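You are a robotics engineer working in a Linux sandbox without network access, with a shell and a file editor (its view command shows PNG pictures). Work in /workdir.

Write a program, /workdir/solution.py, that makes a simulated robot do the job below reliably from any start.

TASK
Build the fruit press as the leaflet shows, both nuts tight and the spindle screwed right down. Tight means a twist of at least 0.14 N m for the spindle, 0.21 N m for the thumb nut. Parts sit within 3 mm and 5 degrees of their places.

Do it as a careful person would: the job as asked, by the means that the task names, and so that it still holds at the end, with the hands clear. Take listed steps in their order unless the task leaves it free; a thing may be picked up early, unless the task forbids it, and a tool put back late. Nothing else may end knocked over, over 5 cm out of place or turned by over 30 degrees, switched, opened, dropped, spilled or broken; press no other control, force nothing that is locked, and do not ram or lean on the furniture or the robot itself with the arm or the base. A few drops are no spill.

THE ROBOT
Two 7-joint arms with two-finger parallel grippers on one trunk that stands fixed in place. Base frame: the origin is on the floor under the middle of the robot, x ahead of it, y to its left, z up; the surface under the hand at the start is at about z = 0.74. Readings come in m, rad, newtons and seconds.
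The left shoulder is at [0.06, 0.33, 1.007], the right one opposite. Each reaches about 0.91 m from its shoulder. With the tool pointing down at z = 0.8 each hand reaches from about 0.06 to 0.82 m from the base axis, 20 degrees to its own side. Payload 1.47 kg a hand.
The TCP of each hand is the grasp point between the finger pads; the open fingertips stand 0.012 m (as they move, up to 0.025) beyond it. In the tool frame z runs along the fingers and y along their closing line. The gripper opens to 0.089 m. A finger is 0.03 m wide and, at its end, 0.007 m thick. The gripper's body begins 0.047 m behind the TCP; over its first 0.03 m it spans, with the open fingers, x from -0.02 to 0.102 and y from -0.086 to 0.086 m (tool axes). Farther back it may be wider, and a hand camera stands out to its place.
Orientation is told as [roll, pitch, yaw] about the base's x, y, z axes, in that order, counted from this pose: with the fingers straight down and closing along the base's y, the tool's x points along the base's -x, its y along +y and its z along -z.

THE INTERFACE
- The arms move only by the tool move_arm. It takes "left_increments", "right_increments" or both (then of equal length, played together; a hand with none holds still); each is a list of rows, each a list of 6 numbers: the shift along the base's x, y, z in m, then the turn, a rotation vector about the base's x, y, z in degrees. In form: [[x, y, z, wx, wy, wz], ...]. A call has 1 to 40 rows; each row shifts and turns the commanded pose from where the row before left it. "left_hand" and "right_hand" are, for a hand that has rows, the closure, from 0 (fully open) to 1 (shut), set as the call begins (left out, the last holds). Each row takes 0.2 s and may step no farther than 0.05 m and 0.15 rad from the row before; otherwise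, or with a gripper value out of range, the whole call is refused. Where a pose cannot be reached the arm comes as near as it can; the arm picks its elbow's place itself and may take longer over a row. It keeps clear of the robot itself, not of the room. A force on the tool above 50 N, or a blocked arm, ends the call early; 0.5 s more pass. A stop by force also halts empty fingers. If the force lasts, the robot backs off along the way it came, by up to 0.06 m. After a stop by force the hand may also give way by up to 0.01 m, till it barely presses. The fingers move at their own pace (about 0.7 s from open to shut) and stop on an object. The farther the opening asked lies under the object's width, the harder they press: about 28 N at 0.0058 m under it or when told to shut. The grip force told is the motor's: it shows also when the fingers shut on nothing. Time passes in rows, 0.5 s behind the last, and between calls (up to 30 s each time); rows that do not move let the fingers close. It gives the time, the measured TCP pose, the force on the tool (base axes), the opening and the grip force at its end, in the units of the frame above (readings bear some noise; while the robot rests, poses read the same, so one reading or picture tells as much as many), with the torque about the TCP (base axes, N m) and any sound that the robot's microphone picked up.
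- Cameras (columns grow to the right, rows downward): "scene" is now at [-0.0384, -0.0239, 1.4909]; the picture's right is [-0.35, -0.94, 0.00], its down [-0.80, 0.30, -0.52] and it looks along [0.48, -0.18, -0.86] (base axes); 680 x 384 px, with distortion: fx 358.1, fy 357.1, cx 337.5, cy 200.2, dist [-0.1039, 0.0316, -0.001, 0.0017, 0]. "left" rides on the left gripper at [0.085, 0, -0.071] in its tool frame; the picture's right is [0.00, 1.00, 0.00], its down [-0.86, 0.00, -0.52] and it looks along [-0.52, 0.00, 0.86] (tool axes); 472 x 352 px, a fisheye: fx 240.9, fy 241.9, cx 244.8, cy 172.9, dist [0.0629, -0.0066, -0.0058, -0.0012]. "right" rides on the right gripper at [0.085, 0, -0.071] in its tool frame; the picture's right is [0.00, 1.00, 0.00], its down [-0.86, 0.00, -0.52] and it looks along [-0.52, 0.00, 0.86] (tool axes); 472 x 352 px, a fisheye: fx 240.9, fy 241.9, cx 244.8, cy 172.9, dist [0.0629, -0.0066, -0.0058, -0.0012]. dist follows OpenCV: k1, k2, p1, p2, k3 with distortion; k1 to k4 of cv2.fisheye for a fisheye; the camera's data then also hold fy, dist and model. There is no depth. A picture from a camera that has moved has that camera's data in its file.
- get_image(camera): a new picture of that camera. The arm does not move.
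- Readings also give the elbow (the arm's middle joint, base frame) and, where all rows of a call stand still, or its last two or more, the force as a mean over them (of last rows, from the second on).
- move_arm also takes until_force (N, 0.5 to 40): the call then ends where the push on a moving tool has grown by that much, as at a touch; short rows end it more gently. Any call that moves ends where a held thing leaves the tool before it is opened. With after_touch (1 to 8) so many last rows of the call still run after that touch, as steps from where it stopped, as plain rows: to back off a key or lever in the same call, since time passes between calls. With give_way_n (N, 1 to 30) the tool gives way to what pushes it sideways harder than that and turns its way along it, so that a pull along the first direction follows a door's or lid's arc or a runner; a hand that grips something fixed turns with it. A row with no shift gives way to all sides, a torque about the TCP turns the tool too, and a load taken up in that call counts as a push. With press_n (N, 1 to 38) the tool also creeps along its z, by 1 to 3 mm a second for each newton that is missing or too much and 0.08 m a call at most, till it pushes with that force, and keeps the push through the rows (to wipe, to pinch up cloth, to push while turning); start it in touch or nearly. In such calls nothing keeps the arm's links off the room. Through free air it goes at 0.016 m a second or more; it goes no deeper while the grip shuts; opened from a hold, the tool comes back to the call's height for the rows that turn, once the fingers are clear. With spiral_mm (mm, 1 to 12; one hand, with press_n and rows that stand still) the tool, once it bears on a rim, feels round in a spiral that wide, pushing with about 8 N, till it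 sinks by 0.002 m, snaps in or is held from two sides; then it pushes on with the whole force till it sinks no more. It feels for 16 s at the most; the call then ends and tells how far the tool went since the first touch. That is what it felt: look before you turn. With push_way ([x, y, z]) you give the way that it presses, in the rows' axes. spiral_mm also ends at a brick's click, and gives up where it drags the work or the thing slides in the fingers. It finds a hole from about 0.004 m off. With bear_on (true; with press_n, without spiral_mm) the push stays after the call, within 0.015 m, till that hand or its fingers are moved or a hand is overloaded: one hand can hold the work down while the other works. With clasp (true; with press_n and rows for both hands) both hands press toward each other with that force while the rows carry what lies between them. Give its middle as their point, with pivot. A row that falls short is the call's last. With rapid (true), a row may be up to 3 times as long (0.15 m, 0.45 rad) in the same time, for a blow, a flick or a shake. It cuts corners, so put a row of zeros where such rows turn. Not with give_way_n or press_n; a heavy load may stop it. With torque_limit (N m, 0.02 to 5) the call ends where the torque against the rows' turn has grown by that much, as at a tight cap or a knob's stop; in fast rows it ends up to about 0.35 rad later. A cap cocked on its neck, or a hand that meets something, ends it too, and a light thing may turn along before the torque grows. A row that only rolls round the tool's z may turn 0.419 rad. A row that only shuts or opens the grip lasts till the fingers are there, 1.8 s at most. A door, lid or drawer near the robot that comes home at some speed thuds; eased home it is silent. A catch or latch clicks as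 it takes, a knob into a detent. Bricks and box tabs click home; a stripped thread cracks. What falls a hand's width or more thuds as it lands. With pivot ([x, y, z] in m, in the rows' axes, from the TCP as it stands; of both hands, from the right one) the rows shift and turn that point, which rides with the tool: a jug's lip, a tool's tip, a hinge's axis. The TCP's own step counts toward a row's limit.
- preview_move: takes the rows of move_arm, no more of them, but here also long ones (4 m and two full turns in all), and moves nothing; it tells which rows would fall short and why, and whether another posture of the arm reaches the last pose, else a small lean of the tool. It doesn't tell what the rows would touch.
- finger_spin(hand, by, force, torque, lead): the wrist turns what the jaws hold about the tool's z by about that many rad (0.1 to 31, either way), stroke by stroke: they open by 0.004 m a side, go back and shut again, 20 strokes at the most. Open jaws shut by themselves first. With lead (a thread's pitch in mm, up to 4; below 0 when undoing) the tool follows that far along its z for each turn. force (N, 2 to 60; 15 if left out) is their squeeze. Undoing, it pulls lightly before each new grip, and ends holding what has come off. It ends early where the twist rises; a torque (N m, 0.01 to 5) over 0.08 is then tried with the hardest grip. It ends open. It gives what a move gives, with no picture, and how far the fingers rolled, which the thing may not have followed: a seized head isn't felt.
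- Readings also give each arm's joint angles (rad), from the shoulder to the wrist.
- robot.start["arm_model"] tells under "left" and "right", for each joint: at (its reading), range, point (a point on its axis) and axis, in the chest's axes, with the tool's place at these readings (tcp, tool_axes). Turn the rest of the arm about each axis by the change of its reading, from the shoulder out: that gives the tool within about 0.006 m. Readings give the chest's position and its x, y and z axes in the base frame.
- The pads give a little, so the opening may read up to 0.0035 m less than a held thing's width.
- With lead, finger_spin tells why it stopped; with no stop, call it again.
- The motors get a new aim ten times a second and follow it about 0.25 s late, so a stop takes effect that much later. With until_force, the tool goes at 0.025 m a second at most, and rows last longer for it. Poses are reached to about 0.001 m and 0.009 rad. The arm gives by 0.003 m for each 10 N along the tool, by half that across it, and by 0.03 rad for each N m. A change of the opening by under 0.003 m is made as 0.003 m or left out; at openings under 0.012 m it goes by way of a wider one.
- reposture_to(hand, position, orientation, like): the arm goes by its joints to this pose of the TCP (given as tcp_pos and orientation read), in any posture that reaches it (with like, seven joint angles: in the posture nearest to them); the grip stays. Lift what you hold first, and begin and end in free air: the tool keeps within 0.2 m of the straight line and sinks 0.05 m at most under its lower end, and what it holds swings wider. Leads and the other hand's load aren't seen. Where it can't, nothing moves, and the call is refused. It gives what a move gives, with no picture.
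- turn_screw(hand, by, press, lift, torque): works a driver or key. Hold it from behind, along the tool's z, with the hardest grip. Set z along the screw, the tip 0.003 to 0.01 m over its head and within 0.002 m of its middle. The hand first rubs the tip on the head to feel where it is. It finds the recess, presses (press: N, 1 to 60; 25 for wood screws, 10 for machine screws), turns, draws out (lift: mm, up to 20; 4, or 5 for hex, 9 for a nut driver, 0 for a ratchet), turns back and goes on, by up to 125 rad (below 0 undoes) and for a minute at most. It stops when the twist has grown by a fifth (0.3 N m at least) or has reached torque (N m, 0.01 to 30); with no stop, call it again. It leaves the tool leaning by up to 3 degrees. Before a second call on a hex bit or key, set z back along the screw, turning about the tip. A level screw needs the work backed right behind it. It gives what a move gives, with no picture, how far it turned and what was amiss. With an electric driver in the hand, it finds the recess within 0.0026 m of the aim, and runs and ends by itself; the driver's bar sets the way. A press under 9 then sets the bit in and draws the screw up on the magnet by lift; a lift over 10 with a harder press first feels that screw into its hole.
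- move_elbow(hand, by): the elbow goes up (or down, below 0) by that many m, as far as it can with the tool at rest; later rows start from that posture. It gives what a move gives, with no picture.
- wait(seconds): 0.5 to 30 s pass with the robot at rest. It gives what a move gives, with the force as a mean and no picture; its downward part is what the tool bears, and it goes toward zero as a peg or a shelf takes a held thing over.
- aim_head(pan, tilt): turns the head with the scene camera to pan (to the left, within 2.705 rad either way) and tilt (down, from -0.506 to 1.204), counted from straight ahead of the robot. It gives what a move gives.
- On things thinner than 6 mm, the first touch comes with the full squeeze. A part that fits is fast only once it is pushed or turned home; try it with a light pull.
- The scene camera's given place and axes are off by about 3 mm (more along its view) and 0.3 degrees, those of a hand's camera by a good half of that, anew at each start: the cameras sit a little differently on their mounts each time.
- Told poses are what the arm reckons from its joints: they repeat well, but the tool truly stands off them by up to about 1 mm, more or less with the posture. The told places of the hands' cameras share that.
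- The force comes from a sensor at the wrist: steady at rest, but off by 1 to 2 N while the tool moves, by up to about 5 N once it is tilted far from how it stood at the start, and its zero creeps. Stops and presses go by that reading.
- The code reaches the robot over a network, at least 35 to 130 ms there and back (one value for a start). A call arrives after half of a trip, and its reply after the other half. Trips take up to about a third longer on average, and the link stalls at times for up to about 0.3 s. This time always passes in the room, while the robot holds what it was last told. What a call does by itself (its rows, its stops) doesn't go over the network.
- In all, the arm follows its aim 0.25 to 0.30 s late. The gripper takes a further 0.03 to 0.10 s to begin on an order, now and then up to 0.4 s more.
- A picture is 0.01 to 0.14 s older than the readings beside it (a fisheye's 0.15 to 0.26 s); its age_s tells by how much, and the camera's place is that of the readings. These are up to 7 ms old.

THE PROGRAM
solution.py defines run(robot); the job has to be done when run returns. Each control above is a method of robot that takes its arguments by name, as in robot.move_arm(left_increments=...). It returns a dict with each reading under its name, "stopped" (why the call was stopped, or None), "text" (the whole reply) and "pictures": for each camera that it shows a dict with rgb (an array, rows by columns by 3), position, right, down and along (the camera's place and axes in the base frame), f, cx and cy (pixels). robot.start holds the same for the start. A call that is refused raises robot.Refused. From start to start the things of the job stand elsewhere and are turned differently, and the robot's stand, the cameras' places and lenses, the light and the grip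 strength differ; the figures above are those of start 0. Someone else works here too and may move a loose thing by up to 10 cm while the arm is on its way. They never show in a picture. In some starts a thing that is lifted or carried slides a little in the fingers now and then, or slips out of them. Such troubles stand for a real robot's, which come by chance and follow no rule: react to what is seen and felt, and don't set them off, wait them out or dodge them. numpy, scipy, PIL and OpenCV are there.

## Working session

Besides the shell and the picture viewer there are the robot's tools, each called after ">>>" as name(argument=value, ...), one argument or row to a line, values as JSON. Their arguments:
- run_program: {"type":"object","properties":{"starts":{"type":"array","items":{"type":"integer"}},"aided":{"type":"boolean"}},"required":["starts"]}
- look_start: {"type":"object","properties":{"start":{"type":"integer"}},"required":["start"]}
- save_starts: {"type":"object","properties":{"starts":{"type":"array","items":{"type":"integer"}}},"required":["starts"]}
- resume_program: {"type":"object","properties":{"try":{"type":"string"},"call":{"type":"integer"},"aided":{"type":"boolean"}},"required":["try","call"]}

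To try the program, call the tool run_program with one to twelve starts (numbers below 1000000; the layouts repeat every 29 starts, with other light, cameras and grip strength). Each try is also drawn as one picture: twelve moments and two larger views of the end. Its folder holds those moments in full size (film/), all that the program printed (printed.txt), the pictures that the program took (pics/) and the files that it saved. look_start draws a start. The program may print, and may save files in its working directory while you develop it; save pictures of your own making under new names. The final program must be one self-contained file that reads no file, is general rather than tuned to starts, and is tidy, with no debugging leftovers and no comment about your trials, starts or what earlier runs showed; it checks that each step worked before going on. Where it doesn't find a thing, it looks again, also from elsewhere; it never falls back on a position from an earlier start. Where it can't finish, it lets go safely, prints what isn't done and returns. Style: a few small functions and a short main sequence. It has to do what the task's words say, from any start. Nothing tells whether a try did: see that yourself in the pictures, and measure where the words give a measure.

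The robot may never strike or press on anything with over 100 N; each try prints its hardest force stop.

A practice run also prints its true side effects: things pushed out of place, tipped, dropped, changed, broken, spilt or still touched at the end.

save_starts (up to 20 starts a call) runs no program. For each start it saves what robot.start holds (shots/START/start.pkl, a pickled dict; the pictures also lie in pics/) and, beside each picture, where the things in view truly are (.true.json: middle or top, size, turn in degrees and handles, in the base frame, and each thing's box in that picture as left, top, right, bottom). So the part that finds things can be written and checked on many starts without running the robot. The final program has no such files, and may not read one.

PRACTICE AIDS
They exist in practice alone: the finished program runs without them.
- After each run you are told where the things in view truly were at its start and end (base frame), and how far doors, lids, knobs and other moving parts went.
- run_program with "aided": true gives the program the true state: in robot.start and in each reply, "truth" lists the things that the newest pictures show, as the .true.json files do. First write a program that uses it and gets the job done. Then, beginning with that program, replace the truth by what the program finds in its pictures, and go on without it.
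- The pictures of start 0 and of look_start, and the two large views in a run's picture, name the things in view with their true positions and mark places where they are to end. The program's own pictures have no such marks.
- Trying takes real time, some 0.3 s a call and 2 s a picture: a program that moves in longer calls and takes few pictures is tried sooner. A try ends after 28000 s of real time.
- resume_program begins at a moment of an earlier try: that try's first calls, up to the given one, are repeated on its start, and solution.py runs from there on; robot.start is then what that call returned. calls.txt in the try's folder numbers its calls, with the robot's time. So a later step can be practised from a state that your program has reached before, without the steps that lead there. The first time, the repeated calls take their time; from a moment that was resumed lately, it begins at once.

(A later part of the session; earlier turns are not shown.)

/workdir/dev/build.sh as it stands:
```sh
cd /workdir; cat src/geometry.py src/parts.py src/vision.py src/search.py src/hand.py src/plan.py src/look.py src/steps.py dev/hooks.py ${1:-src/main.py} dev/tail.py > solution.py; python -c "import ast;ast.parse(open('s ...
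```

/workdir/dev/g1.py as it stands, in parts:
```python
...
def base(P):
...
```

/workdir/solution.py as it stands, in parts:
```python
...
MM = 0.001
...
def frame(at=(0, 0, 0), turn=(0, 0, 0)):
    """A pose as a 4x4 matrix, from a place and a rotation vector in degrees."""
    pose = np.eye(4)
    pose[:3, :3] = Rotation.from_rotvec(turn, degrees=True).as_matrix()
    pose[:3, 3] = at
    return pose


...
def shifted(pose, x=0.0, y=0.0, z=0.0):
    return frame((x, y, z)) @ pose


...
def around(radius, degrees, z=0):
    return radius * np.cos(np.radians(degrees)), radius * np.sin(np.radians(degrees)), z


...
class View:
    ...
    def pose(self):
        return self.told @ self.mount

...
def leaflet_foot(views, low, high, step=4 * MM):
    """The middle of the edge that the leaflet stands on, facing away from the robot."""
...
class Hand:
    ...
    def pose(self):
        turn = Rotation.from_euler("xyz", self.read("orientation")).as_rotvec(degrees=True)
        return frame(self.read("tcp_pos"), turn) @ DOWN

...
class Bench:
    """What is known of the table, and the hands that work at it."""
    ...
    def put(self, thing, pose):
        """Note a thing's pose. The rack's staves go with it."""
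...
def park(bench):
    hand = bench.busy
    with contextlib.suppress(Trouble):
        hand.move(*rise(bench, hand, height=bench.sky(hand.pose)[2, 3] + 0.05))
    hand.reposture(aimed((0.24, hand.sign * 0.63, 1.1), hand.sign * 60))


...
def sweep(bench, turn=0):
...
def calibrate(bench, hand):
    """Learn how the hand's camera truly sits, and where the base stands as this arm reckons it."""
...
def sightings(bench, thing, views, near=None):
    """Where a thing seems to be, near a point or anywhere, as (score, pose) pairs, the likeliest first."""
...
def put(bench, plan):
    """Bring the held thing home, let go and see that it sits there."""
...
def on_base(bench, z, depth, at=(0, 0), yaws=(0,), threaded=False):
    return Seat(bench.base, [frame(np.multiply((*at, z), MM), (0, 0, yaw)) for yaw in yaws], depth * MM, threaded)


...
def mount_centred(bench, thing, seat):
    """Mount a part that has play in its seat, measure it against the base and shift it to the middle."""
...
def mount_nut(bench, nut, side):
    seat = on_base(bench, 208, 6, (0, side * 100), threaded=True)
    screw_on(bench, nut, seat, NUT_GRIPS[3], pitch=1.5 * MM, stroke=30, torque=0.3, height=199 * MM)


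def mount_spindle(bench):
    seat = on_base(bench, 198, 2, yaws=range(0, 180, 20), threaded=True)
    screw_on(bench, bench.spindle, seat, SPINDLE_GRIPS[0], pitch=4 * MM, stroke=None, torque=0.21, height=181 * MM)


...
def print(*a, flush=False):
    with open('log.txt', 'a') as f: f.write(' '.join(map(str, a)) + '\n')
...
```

```bash
cd /workdir; for r in runs/048_*; do echo == $r; grep -A60 "SAVED block" $r/log.txt | cut -c1-230; done
```

```text
== runs/048_start11
  89   186s SAVED block
  97   198s centre block [-0.35  1.09 48.41] [0.12 0.2  0.26] TRUE pressing plate [0. 1.] yaw -178.0 tilt 0 TRUE pressing block [0. 1.] yaw -2.0 tilt 0
  97   198s PLAN block base [ 0.  0. 48.] r x0 z100 lean0 c0.0 tw-6/-6 st0.39
 100   203s hover block 0.84 [-1.13  1.01  0.  ] [0. 0. 0.]
 103   208s gripped 0.40 44.90 [ 0.  -0.1  0.1]
 112   220s centre block [ 0.09  0.26 48.33] [-0.07  0.21  0.28] TRUE pressing plate [0. 1.] yaw -178.0 tilt 0 TRUE pressing block [ 0. -0.] yaw -2.0 tilt 0
 112   220s PLAN block base [ 0.  0. 48.] r x0 z100 lean0 c0.0 tw-7/-6 st0.39
 115   225s hover block 0.85 [ 0.39 -0.68  0.  ] [0. 0. 0.]
 121   233s gripped 0.35 44.90 [-0.4 -0.3  0. ]
 130   245s centre block [ 0.13  0.23 48.42] [-0.08  0.29  0.32] TRUE pressing plate [0. 1.] yaw -178.0 tilt 0 TRUE pressing block [ 0. -0.] yaw -2.0 tilt 0
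 130   245s PLAN block base [ 0.  0. 48.] r x0 z100 lean0 c0.0 tw-7/-6 st0.39
 133   250s hover block 0.85 [ 0.2  -0.12  0.  ] [0. 0. 0.]
 138   257s gripped 0.86 44.90 [ 0.  -0.4  0. ]
 149   272s centre block [ 0.12  0.21 48.54] [-0.1   0.15  0.07] TRUE pressing plate [0. 1.] yaw -178.0 tilt 0 TRUE pressing block [ 0. -0.] yaw -2.0 tilt 0
 149   272s PLAN block base [ 0.  0. 48.] r x0 z100 lean0 c0.0 tw-7/-6 st0.39
 152   278s hover block 0.87 [-0.43 -0.    0.  ] [0. 0. 0.]
 158   285s gripped 0.70 44.90 [-0.3 -0.4 -0.1]
The block may be a little off the middle.
== runs/048_start133
  91   188s SAVED block
  97   199s centre block [ 0.72  0.29 48.52] [0.03 0.14 0.26] TRUE pressing plate [1. 1.] yaw 119.0 tilt 0 TRUE pressing block [1. 1.] yaw -71.0 tilt 0
  97   199s PLAN block base [ 0.  0. 48.] r x0 z100 lean0 c0.0 tw-2/-2 st0.53
 100   204s hover block 0.81 [0.18 0.26 0.  ] [0. 0. 0.]
 106   211s gripped 0.72 44.90 [-0.2 -0.2  0.4]
 116   225s centre block [-0.27 -0.29 48.45] [-0.   -0.05  0.03] TRUE pressing plate [0. 1.] yaw 119.0 tilt 0 TRUE pressing block [ 0. -0.] yaw -70.0 tilt 0
 116   225s PLAN block base [ 0.  0. 48.] r x0 z100 lean0 c0.0 tw-2/-2 st0.53
 121   233s hover block 0.82 [-0.65 -0.46  0.  ] [0. 0. 0.]
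 126   239s gripped 0.59 44.90 [-0.3  0.1  0. ]
 135   252s centre block [-0.5  -0.23 48.25] [ 0.23 -0.07 -0.01] TRUE pressing plate [0. 1.] yaw 119.0 tilt 0 TRUE pressing block [ 0. -0.] yaw -70.0 tilt 0
 135   252s PLAN block base [ 0.  0. 48.] r x0 z100 lean0 c0.0 tw-2/-2 st0.52
 138   257s hover block 0.83 [-0.32  0.23  0.  ] [0. 0. 0.]
 144   264s gripped 0.54 44.90 [-0.4 -0.3  0.3]
 156   280s centre block [ 0.06  0.24 48.63] [ 0.07 -0.01 -0.02] TRUE pressing plate [0. 1.] yaw 119.0 tilt 0 TRUE pressing block [0. 1.] yaw -70.0 tilt 0
 156   280s PLAN block base [ 0.  0. 48.] r x0 z100 lean0 c0.0 tw-2/-2 st0.52
 159   285s hover block 0.80 [0.15 0.29 0.  ] [0. 0. 0.]
 162   290s gripped 1.00 44.90 [-0.2 -0.5  0.4]
The block may be a little off the middle.
== runs/048_start141
 109   213s SAVED block
 117   226s centre block [ 0.07 -0.4  48.71] [0.23 0.14 0.21] TRUE pressing plate [ 0. -0.] yaw -91.0 tilt 0 TRUE pressing block [ 0. -0.] yaw -5.0 tilt 0
 117   226s PLAN block base [ 0.  0. 48.] r x0 z100 lean0 c0.0 tw5/5 st0.35
 120   230s hover block 0.82 [-0.71 -0.33  0.  ] [ 0.  0. -0.]
 123   235s gripped 0.61 44.30 [0.6 0.  0.1]
 133   249s centre block [ 0.19  0.05 48.85] [-0.02  0.23  0.15] TRUE pressing plate [ 0. -0.] yaw -91.0 tilt 0 TRUE pressing block [ 0. -0.] yaw -5.0 tilt 0
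== runs/048_start3
  94   192s SAVED block
 100   201s centre block [ 0.44 -0.01 48.34] [-0.03  0.25 -0.49] TRUE pressing plate [ 0. -0.] yaw 127.0 tilt 0 TRUE pressing block [ 1. -0.] yaw -179.0 tilt 0
 100   201s PLAN block base [ 0.  0. 48.] r x0 z100 lean0 c0.0 tw-4/-4 st0.43
 103   206s hover block 0.84 [0.6  0.22 0.  ] [ 0.  0. -0.]
 108   213s gripped 0.51 44.40 [ 0.4 -0.1  0.2]
 122   232s centre block [-0.09 -0.66 48.38] [ 0.14  0.33 -0.37] TRUE pressing plate [ 0. -0.] yaw 127.0 tilt 0 TRUE pressing block [ 0. -1.] yaw -179.0 tilt 0
 122   232s PLAN block base [ 0.  0. 48.] r x0 z100 lean0 c0.0 tw-4/-4 st0.44
 125   237s hover block 0.86 [-0.79 -0.9   0.  ] [ 0.  0. -0.]
 131   245s gripped 0.81 44.40 [ 0.3  0.  -0.4]
 142   261s centre block [ 0.02 -0.28 48.56] [-0.05  0.1  -0.29] TRUE pressing plate [ 0. -0.] yaw 127.0 tilt 0 TRUE pressing block [ 0. -0.] yaw -179.0 tilt 0
 142   261s PLAN block base [ 0.  0. 48.] r x0 z100 lean0 c0.0 tw-4/-4 st0.43
 147   269s hover block 0.82 [0.15 0.48 0.  ] [ 0.  0. -0.]
 153   277s gripped 0.38 44.40 [ 0.2 -0.3  0.2]
 166   295s centre block [-0.1  -0.25 48.48] [ 0.12  0.24 -0.1 ] TRUE pressing plate [ 0. -0.] yaw 127.0 tilt 0 TRUE pressing block [ 0. -0.] yaw -179.0 tilt 0
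 166   295s PLAN block base [ 0.  0. 48.] r x0 z100 lean0 c0.0 tw-4/-4 st0.43
 171   303s hover block 0.85 [0.29 0.22 0.  ] [ 0.  0. -0.]
 175   309s gripped 0.40 44.40 [ 0.4 -0.7  0.1]
The block may be a little off the middle.
```

```bash
cd /workdir; sed -n '753,758p' runs/043_start139/calls.txt; sed -n '493,498p' runs/043_start136/calls.txt
cat > dev/t_cr.py <<'EOF'


CENTRED = 0.4 * MM
_mount = mount
def mount(bench, thing, seat):
    if thing is not bench.red_hoop: _mount(bench, thing, seat)
def run(robot):
    bench = Bench(robot)
    hand = bench.right
    T = hand.pose[:2, 3]
    views = sweep(bench)
    bench.leaflet.pose = leaflet_foot(views, (0.45, -0.92), (1.3, 0.5))
    B = bench.base.pose = frame((0.415, -0.22 if T[1] < -0.13 else -0.12, 0.74))
    def dress(B):
        for s, a in zip(bench.staves, range(0, 360, 30)): s.pose = B @ frame(around(55 * MM, a, 34 * MM), (0, 0, a + 90))
        bench.plate.pose, bench.block.pose, bench.black_hoop.pose, bench.red_hoop.pose = (shifted(B, z=z * MM) for z in (34, 48, 50, 126))
    dress(B)
    calibrate(bench, hand)
    bench.base.pose = hand.base
    dress(hand.base)
    for view in views: view.mount = hand.mount
    for thing in [bench.bar, bench.holder, *bench.nuts, bench.spindle]:
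        bench.put(thing, sightings(bench, thing, views)[0][1])
    mount_centred(bench, bench.red_hoop, on_base(bench, 126, 18))
    if T[1] < -0.13:
        mount(bench, bench.bar, on_base(bench, 184, 30, yaws=[90]))
        mount_nut(bench, bench.nuts[0], -1)
        mount_nut(bench, bench.nuts[1], 1)
        mount_spindle(bench)
    park(bench)
EOF
sh dev/build.sh dev/t_cr.py; grep -c "CENTRED = 0.4" solution.py
```

```text
753 1468.2 s move_arm
754 1469.5 s move_arm
755 1470.7 s move_arm
756 1470.8 s get_image
757 1473.0 s move_arm
758 1473.1 s get_image
493 848.5 s move_arm
494 849.9 s move_arm
495 851.1 s move_arm
496 851.1 s get_image
497 853.6 s move_arm
498 853.6 s get_image
1
```

>>> resume_program(
  try="043_start136",
  call=495,
  aided=true,
)

```text
start 136: the program ran to its end; ended at 928 s after 38 calls; force stops 0; side effects: none; picture: runs/049_start136/film.png
truly, at the start (base frame, m): stave middle [0.461, 0.087, 0.801], turned -66.0 degrees; stave middle [0.541, 0.085, 0.801], turned -66.0 degrees; stave middle [0.502, -0.006, 0.801], turned -66.0 degrees; stave middle [0.568, 0.023, 0.801], turned -66.0 degrees; stave middle [0.513, 0.148, 0.801], turned -66.0 degrees; stave middle [0.489, 0.025, 0.801], turned -66.0 degrees; stave middle [0.582, -0.008, 0.801], turned -66.0 degrees; stave middle [0.516, -0.037, 0.801], turned -66.0 degrees; stave middle [0.527, 0.116, 0.801], turned -66.0 degrees; stave middle [0.448, 0.119, 0.801], turned -66.0 degrees; stave middle [0.555, 0.054, 0.801], turned -66.0 degrees; stave middle [0.475, 0.056, 0.801], turned -66.0 degrees; black hoop middle [0.314, 0.179, 0.749], turned -101.0 degrees; red top hoop middle [0.5, -0.347, 0.75], turned 114.0 degrees; pressing plate middle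 [0.611, -0.525, 0.761], turned -92.0 degrees; pressing block middle [0.325, -0.614, 0.806], turned -41.0 degrees
truly, at the end (base frame, m): stave middle [0.388, -0.073, 0.829], turned 31.0 degrees; stave middle [0.442, -0.073, 0.829], turned 150.0 degrees; stave middle [0.388, -0.168, 0.829], turned 149.0 degrees; stave middle [0.463, -0.092, 0.829], turned -60.0 degrees; stave middle [0.415, -0.066, 0.829], turned 0.0 degrees; stave middle [0.367, -0.148, 0.829], turned 120.0 degrees; stave middle [0.415, -0.175, 0.829], turned -1.0 degrees; stave middle [0.361, -0.12, 0.829], turned -90.0 degrees; stave middle [0.47, -0.12, 0.829], turned -90.0 degrees; stave middle [0.443, -0.168, 0.829], turned -150.0 degrees; stave middle [0.463, -0.147, 0.829], turned -120.0 degrees; stave middle [0.368, -0.093, 0.829], turned 60.0 degrees; black hoop middle [0.416, -0.12, 0.799], turned 179.0 degrees; red top hoop middle [0.417, -0.122, 0.877], turned 180.0 degrees; pressing plate middle [0.416, -0.12, 0.795], turned -47.0 degrees; pressing block middle [0.416, -0.121, 0.854], turned 34.0 degrees
CRASH ValueError('matmul: Input operand 0 does not have enough dimensions (has 0, gufunc core with signature (n?,k),(k,m?)->(n?,m?) requires 1)')
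```

>>> resume_program(
  try="043_start139",
  call=755,
  aided=true,
)

```text
start 139: the program ran to its end; ended at 1549 s after 38 calls; force stops 0; side effects: none; picture: runs/050_start139/film.png
truly, at the start (base frame, m): stave middle [0.515, 0.013, 0.801], turned -88.0 degrees; stave middle [0.588, -0.019, 0.801], turned -88.0 degrees; stave middle [0.519, -0.089, 0.801], turned -88.0 degrees; stave middle [0.591, -0.087, 0.801], turned -88.0 degrees; stave middle [0.585, 0.049, 0.801], turned -88.0 degrees; stave middle [0.517, -0.055, 0.801], turned -88.0 degrees; stave middle [0.592, -0.121, 0.801], turned -88.0 degrees; stave middle [0.52, -0.123, 0.801], turned -88.0 degrees; stave middle [0.587, 0.015, 0.801], turned -88.0 degrees; stave middle [0.513, 0.046, 0.801], turned -88.0 degrees; stave middle [0.589, -0.053, 0.801], turned -88.0 degrees; stave middle [0.516, -0.021, 0.801], turned -88.0 degrees; black hoop middle [0.323, 0.081, 0.749], turned 89.0 degrees; red top hoop middle [0.461, -0.457, 0.75], turned 168.0 degrees; pressing plate middle [0.508, -0.662, 0.761], turned -11.0 degrees; pressing block middle [0.661, -0.493, 0.806], turned -127.0 degrees
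truly, at the end (base frame, m): stave middle [0.462, -0.192, 0.829], turned 120.0 degrees; stave middle [0.443, -0.172, 0.829], turned 150.0 degrees; stave middle [0.361, -0.22, 0.829], turned -90.0 degrees; stave middle [0.47, -0.22, 0.829], turned -91.0 degrees; stave middle [0.415, -0.166, 0.829], turned 1.0 degrees; stave middle [0.368, -0.248, 0.829], turned -60.0 degrees; stave middle [0.443, -0.268, 0.829], turned -150.0 degrees; stave middle [0.368, -0.193, 0.829], turned -120.0 degrees; stave middle [0.388, -0.268, 0.829], turned -31.0 degrees; stave middle [0.415, -0.275, 0.829], turned 0.0 degrees; stave middle [0.463, -0.247, 0.829], turned -121.0 degrees; stave middle [0.388, -0.173, 0.829], turned 32.0 degrees; black hoop middle [0.415, -0.22, 0.799], turned -1.0 degrees; red top hoop middle [0.417, -0.222, 0.877], turned 179.0 degrees; pressing plate middle [0.417, -0.22, 0.795], turned 30.0 degrees; pressing block middle [0.417, -0.22, 0.854], turned -97.0 degrees
CRASH ValueError('matmul: Input operand 0 does not have enough dimensions (has 0, gufunc core with signature (n?,k),(k,m?)->(n?,m?) requires 1)')
```

```bash
cd /workdir; for r in runs/049_* runs/050_*; do echo == $r; grep -v " found " $r/log.txt | cut -c1-210; done
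```

```text
== runs/049_start136
  30   886s calibrated right 0.69 [ 0.51 -0.23  1.49] [-0.32  0.12 -0.25] [ 416.1 -121.4  738.3] [0.   0.   0.16]
  38   928s centre red hoop [  1.67  -1.57 125.19] [0.13 0.09 0.21] TRUE red top hoop [ 2. -2.] yaw 180.0 tilt 0 TRUE pressing plate [1. 0.] yaw -47.0 tilt 0
  38   928s PLAN red hoop base [  0.   0. 126.] r x-49 z9 lean0 c0.0 tw-90/90 st0.31
Traceback (most recent call last):
  File "solution.py", line 1651, in run
    try: _run(robot)
         ~~~~^^^^^^^
  File "solution.py", line 1640, in run
    mount_centred(bench, bench.red_hoop, on_base(bench, 126, 18))
    ~~~~~~~~~~~~~^^^^^^^^^^^^^^^^^^^^^^^^^^^^^^^^^^^^^^^^^^^^^^^^
  File "solution.py", line 1468, in mount_centred
    grasp(bench, plan)
    ~~~~~^^^^^^^^^^^^^
  File "solution.py", line 1179, in grasp
    change = hover(bench, plan)
  File "solution.py", line 1152, in hover
    seen, lying = bench.rack if thing in bench.racked() else thing, tilt_of(planned) < 170
                                         ~~~~~~~~~~~~^^
  File "solution.py", line 741, in racked
    and any(apart(stave.pose, self.rack.pose @ pocket) < 5 * MM for pocket in POCKETS)]
        ~~~^^^^^^^^^^^^^^^^^^^^^^^^^^^^^^^^^^^^^^^^^^^^^^^^^^^^^^^^^^^^^^^^^^^^^^^^^^^
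  File "solution.py", line 741, in <genexpr>
    and any(apart(stave.pose, self.rack.pose @ pocket) < 5 * MM for pocket in POCKETS)]
                              ~~~~~~~~~~~~~~~^~~~~~~~
ValueError: matmul: Input operand 0 does not have enough dimensions (has 0, gufunc core with signature (n?,k),(k,m?)->(n?,m?) requires 1)

== runs/050_start139
  30  1506s calibrated right 0.63 [1.94 1.55 0.22] [-0.2  -0.1  -0.01] [ 415.6 -221.6  739.6] [ 0.    0.   -0.09]
  38  1549s centre red hoop [  1.73  -1.85 124.96] [-0.05  0.07  0.21] TRUE red top hoop [ 2. -2.] yaw 179.0 tilt 0 TRUE pressing plate [2. 0.] yaw 30.0 tilt 0
  38  1549s PLAN red hoop base [  0.   0. 126.] r x-28 z9 lean0 c0.0 tw21/21 st0.34
Traceback (most recent call last):
  File "solution.py", line 1651, in run
    try: _run(robot)
         ~~~~^^^^^^^
  File "solution.py", line 1640, in run
    mount_centred(bench, bench.red_hoop, on_base(bench, 126, 18))
    ~~~~~~~~~~~~~^^^^^^^^^^^^^^^^^^^^^^^^^^^^^^^^^^^^^^^^^^^^^^^^
  File "solution.py", line 1468, in mount_centred
    grasp(bench, plan)
    ~~~~~^^^^^^^^^^^^^
  File "solution.py", line 1179, in grasp
    change = hover(bench, plan)
  File "solution.py", line 1152, in hover
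    seen, lying = bench.rack if thing in bench.racked() else thing, tilt_of(planned) < 170
                                         ~~~~~~~~~~~~^^
  File "solution.py", line 741, in racked
    and any(apart(stave.pose, self.rack.pose @ pocket) < 5 * MM for pocket in POCKETS)]
        ~~~^^^^^^^^^^^^^^^^^^^^^^^^^^^^^^^^^^^^^^^^^^^^^^^^^^^^^^^^^^^^^^^^^^^^^^^^^^^
  File "solution.py", line 741, in <genexpr>
    and any(apart(stave.pose, self.rack.pose @ pocket) < 5 * MM for pocket in POCKETS)]
                              ~~~~~~~~~~~~~~~^~~~~~~~
ValueError: matmul: Input operand 0 does not have enough dimensions (has 0, gufunc core with signature (n?,k),(k,m?)->(n?,m?) requires 1)
```

```bash
cd /workdir; sed -i 's/^    dress(B)$/    dress(B); bench.rack.pose = frame((0.55, 0.0, 0.74), (0, 0, 90))/' dev/t_cr.py; grep -n "rack.pose" dev/t_cr.py; sh dev/build.sh dev/t_cr.py; grep -c "dress(B); bench.rack" solution.py
```

```text
17:    dress(B); bench.rack.pose = frame((0.55, 0.0, 0.74), (0, 0, 90))
1
```

```bash
cd /workdir; python dev/final.py; cp solution.py dev/final_051.py; rm -rf dev/src_051; cp -r src dev/src_051; grep -c "^def run" solution.py; grep -nE "log\(|save\(|truth|true_|pickle|open\(|CENTRED" solution.py; tail -26 solution.py; python -c "
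import importlib.util as u
s=u.spec_from_file_location('s','/workdir/solution.py'); m=u.module_from_spec(s); s.loader.exec_module(m); print('imports', len(m.BLOCK_GRIPS))"; diff dev/final_042.py solution.py
```

```text
unused in search {'score'}
never called run
1541 lines; longest 149
1
237:        red, green, blue = np.moveaxis(np.log(self.image + 6), -1, 0)
1139:CENTRED = 1.7 * MM
1440:        if np.linalg.norm(way := (base - part)[:2, 3]) < CENTRED:
    seat = on_base(bench, 198, 2, yaws=range(0, 180, 20), threaded=True)
    screw_on(bench, bench.spindle, seat, SPINDLE_GRIPS[0], pitch=4 * MM, stroke=None, torque=0.21, height=181 * MM)


def run(robot):
    bench = Bench(robot)
    steps = {
        "finding the parts": lambda: survey(bench),
        "plate": lambda: mount(bench, bench.plate, on_base(bench, 34, 16)),
        "block": lambda: mount_centred(bench, bench.block, on_base(bench, 48, 28)),
        "staves": lambda: mount_staves(bench),
        "black hoop": lambda: mount(bench, bench.black_hoop, on_base(bench, 50, 94)),
        "setting the staves upright": lambda: straighten(bench),
        "red hoop": lambda: mount_centred(bench, bench.red_hoop, on_base(bench, 126, 18)),
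        "crossbar": lambda: mount(bench, bench.bar, on_base(bench, 184, 30, yaws=[90])),
        "first thumb nut": lambda: mount_nut(bench, bench.nuts[0], -1),
        "second thumb nut": lambda: mount_nut(bench, bench.nuts[1], 1),
        "spindle": lambda: mount_spindle(bench),
    }
    for number, (name, step) in enumerate(steps.items()):
        try:
            step()
        except Trouble as trouble:
            print(f"Stopped at the step '{name}': {trouble}. Not done: {', '.join(list(steps)[number:])}.")
            break
    park(bench)
imports 18
202c202
< FALLEN_BLOCK = [resting(BLOCK, tilt) for tilt in (90, 75)]
---
> FALLEN_BLOCK = [resting(BLOCK, tilt) for tilt in (90, 75, 60)]
613a614,618
> def makeshift(grip):
>     """A grip that serves only to put a part down elsewhere."""
>     return dataclasses.replace(grip, firm=False)
> 
> 
635,636c640,642
< BLOCK_GRIPS = [pinch(44, -lean / 5, 100, lean) for lean in LEANS] + flat_grips(44, 12, ((55, 95), (70, 50), (90, 50)), 0, 2)
< BLOCK_GRIPS += [regripped(flipped(BLOCK), grip) for grip in BLOCK_GRIPS if tilt_of(grip.pose) > 40]
---
> BLOCK_GRIPS = [pinch(44, -lean / 5, 100, lean) for lean in LEANS[2:]] + [pinch(44, -9, 50, lean, cost=-0.5) for lean in (45, 55)]
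> BLOCK_GRIPS += flat_grips(44, 18, ((70, 50), (90, 50)), 0, 0) + [*map(makeshift, flat_grips(44, 12, ((45, 100), (55, 95)), 0, 7))]
> BLOCK_GRIPS += [makeshift(regripped(flipped(BLOCK), grip)) for grip in BLOCK_GRIPS if tilt_of(grip.pose) > 40]
639c645
< STAVE_GRIPS += flat_grips(12, 11, SLANTS, 0, 5) + [dataclasses.replace(grip, firm=False) for grip in flat_grips(22, 6, SLANTS, 90, 5)]
---
> STAVE_GRIPS += flat_grips(12, 11, SLANTS, 0, 5) + [*map(makeshift, flat_grips(22, 6, SLANTS, 90, 5))]
774c780
<         rests = {STAVE: [UPRIGHT, *FALLEN_STAVE[:2]], BLOCK: [UPRIGHT, FALLEN_BLOCK[0]], SPINDLE: [LYING_SPINDLE[0], UPRIGHT],
---
>         rests = {STAVE: [UPRIGHT, *FALLEN_STAVE[:2]], BLOCK: [FALLEN_BLOCK[0], UPRIGHT], SPINDLE: [LYING_SPINDLE[0], UPRIGHT],
1132a1139
> CENTRED = 1.7 * MM
1159a1167,1175
> def grasp(bench, plan):
>     """Grip a thing. Returns how it had shifted from where the plan expects it."""
>     if plan.hand.mount is None:
>         calibrate(bench, plan.hand)
>     change = hover(bench, plan)
>     close_on(plan.hand, change @ plan.pick, plan.grip)
>     return change
> 
> 
1162,1168c1178,1180
<     hand = plan.hand
<     if hand.mount is None:
<         calibrate(bench, hand)
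<     change = hover(bench, plan)
<     close_on(hand, change @ plan.pick, plan.grip)
<     hand.held, plan.thing.pose = plan.grip.pose, None
<     hand.move(*(change @ pose for pose in plan.lift[:1] + plan.lift[3::2] + plan.lift[-1:]), pace=0.6)
---
>     change = grasp(bench, plan)
>     plan.hand.held, plan.thing.pose = plan.grip.pose, None
>     plan.hand.move(*(change @ pose for pose in plan.lift[:1] + plan.lift[3::2] + plan.lift[-1:]), pace=0.6)
1281a1294,1300
> def settled(bench, views, thing, pose, height, turn):
>     """Fit a thing that was left at a pose. It may be off by a height (mm) and, if it is the spindle, by a turn."""
>     turns = range(-turn, turn + 1, 6) if thing is bench.spindle else (0,)
>     offsets = sorted(((0, 0, z, 0, 0, yaw) for z in range(-height, height + 1, 4) for yaw in turns), key=np.linalg.norm)
>     return fit(views, thing.shape, pose, bench.bodies(thing), (1.5, 1.5, 3, 1, 1, 2), thing.middle, offsets)
> 
> 
1284c1303
<     views, turns = [hand.look()], (0, -6, 6, -12, 12, -18, 18) if thing is bench.spindle else (0,)
---
>     views = [hand.look()]
1287,1288c1306
<         pose, match = fit(views, thing.shape, thing.pose, bench.bodies(thing), (1.5, 1.5, 3, 1, 1, 2), thing.middle,
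<                           [(0, 0, 0, 0, 0, turn) for turn in turns])
---
>         pose, match = settled(bench, views, thing, thing.pose, 8 * (thing is bench.spindle), 90 if doubt else 24)
1315,1316c1333
<     found, match = fit(views, thing.shape, pose, bench.bodies(thing), (1.5, 1.5, 3, 1, 1, 2), thing.middle,
<                        [(0, 0, z, 0, 0, 0) for z in sorted(range(-20, 21, 4), key=abs)])
---
>     found, match = settled(bench, views, thing, pose, 20, 90)
1416a1434,1449
> def mount_centred(bench, thing, seat):
>     """Mount a part that has play in its seat, measure it against the base and shift it to the middle."""
>     mount(bench, thing, seat)
>     for _ in range(4):
>         views = look_around(bench, bench.right, (thing.pose @ thing.middle)[:3, 3])
>         base, part = (fit(views, body.shape, body.pose, bench.bodies(body), (2, 2, 0.5, 0, 0, 0.5))[0] for body in (bench.base, thing))
>         if np.linalg.norm(way := (base - part)[:2, 3]) < CENTRED:
>             return
>         with contextlib.suppress(Trouble):
>             plan = next_leg(bench, [thing], seat)
>             grasp(bench, plan)
>             plan.hand.line_up(shifted(plan.hand.pose, *way), part[:3, 3])
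>             let_go(bench, plan)
>     print(f"The {thing.name} may be a little off the middle.")
> 
> 
1492c1525
<         "block": lambda: mount(bench, bench.block, on_base(bench, 48, 28)),
---
>         "block": lambda: mount_centred(bench, bench.block, on_base(bench, 48, 28)),
1496c1529
<         "red hoop": lambda: mount(bench, bench.red_hoop, on_base(bench, 126, 18)),
---
>         "red hoop": lambda: mount_centred(bench, bench.red_hoop, on_base(bench, 126, 18)),
```

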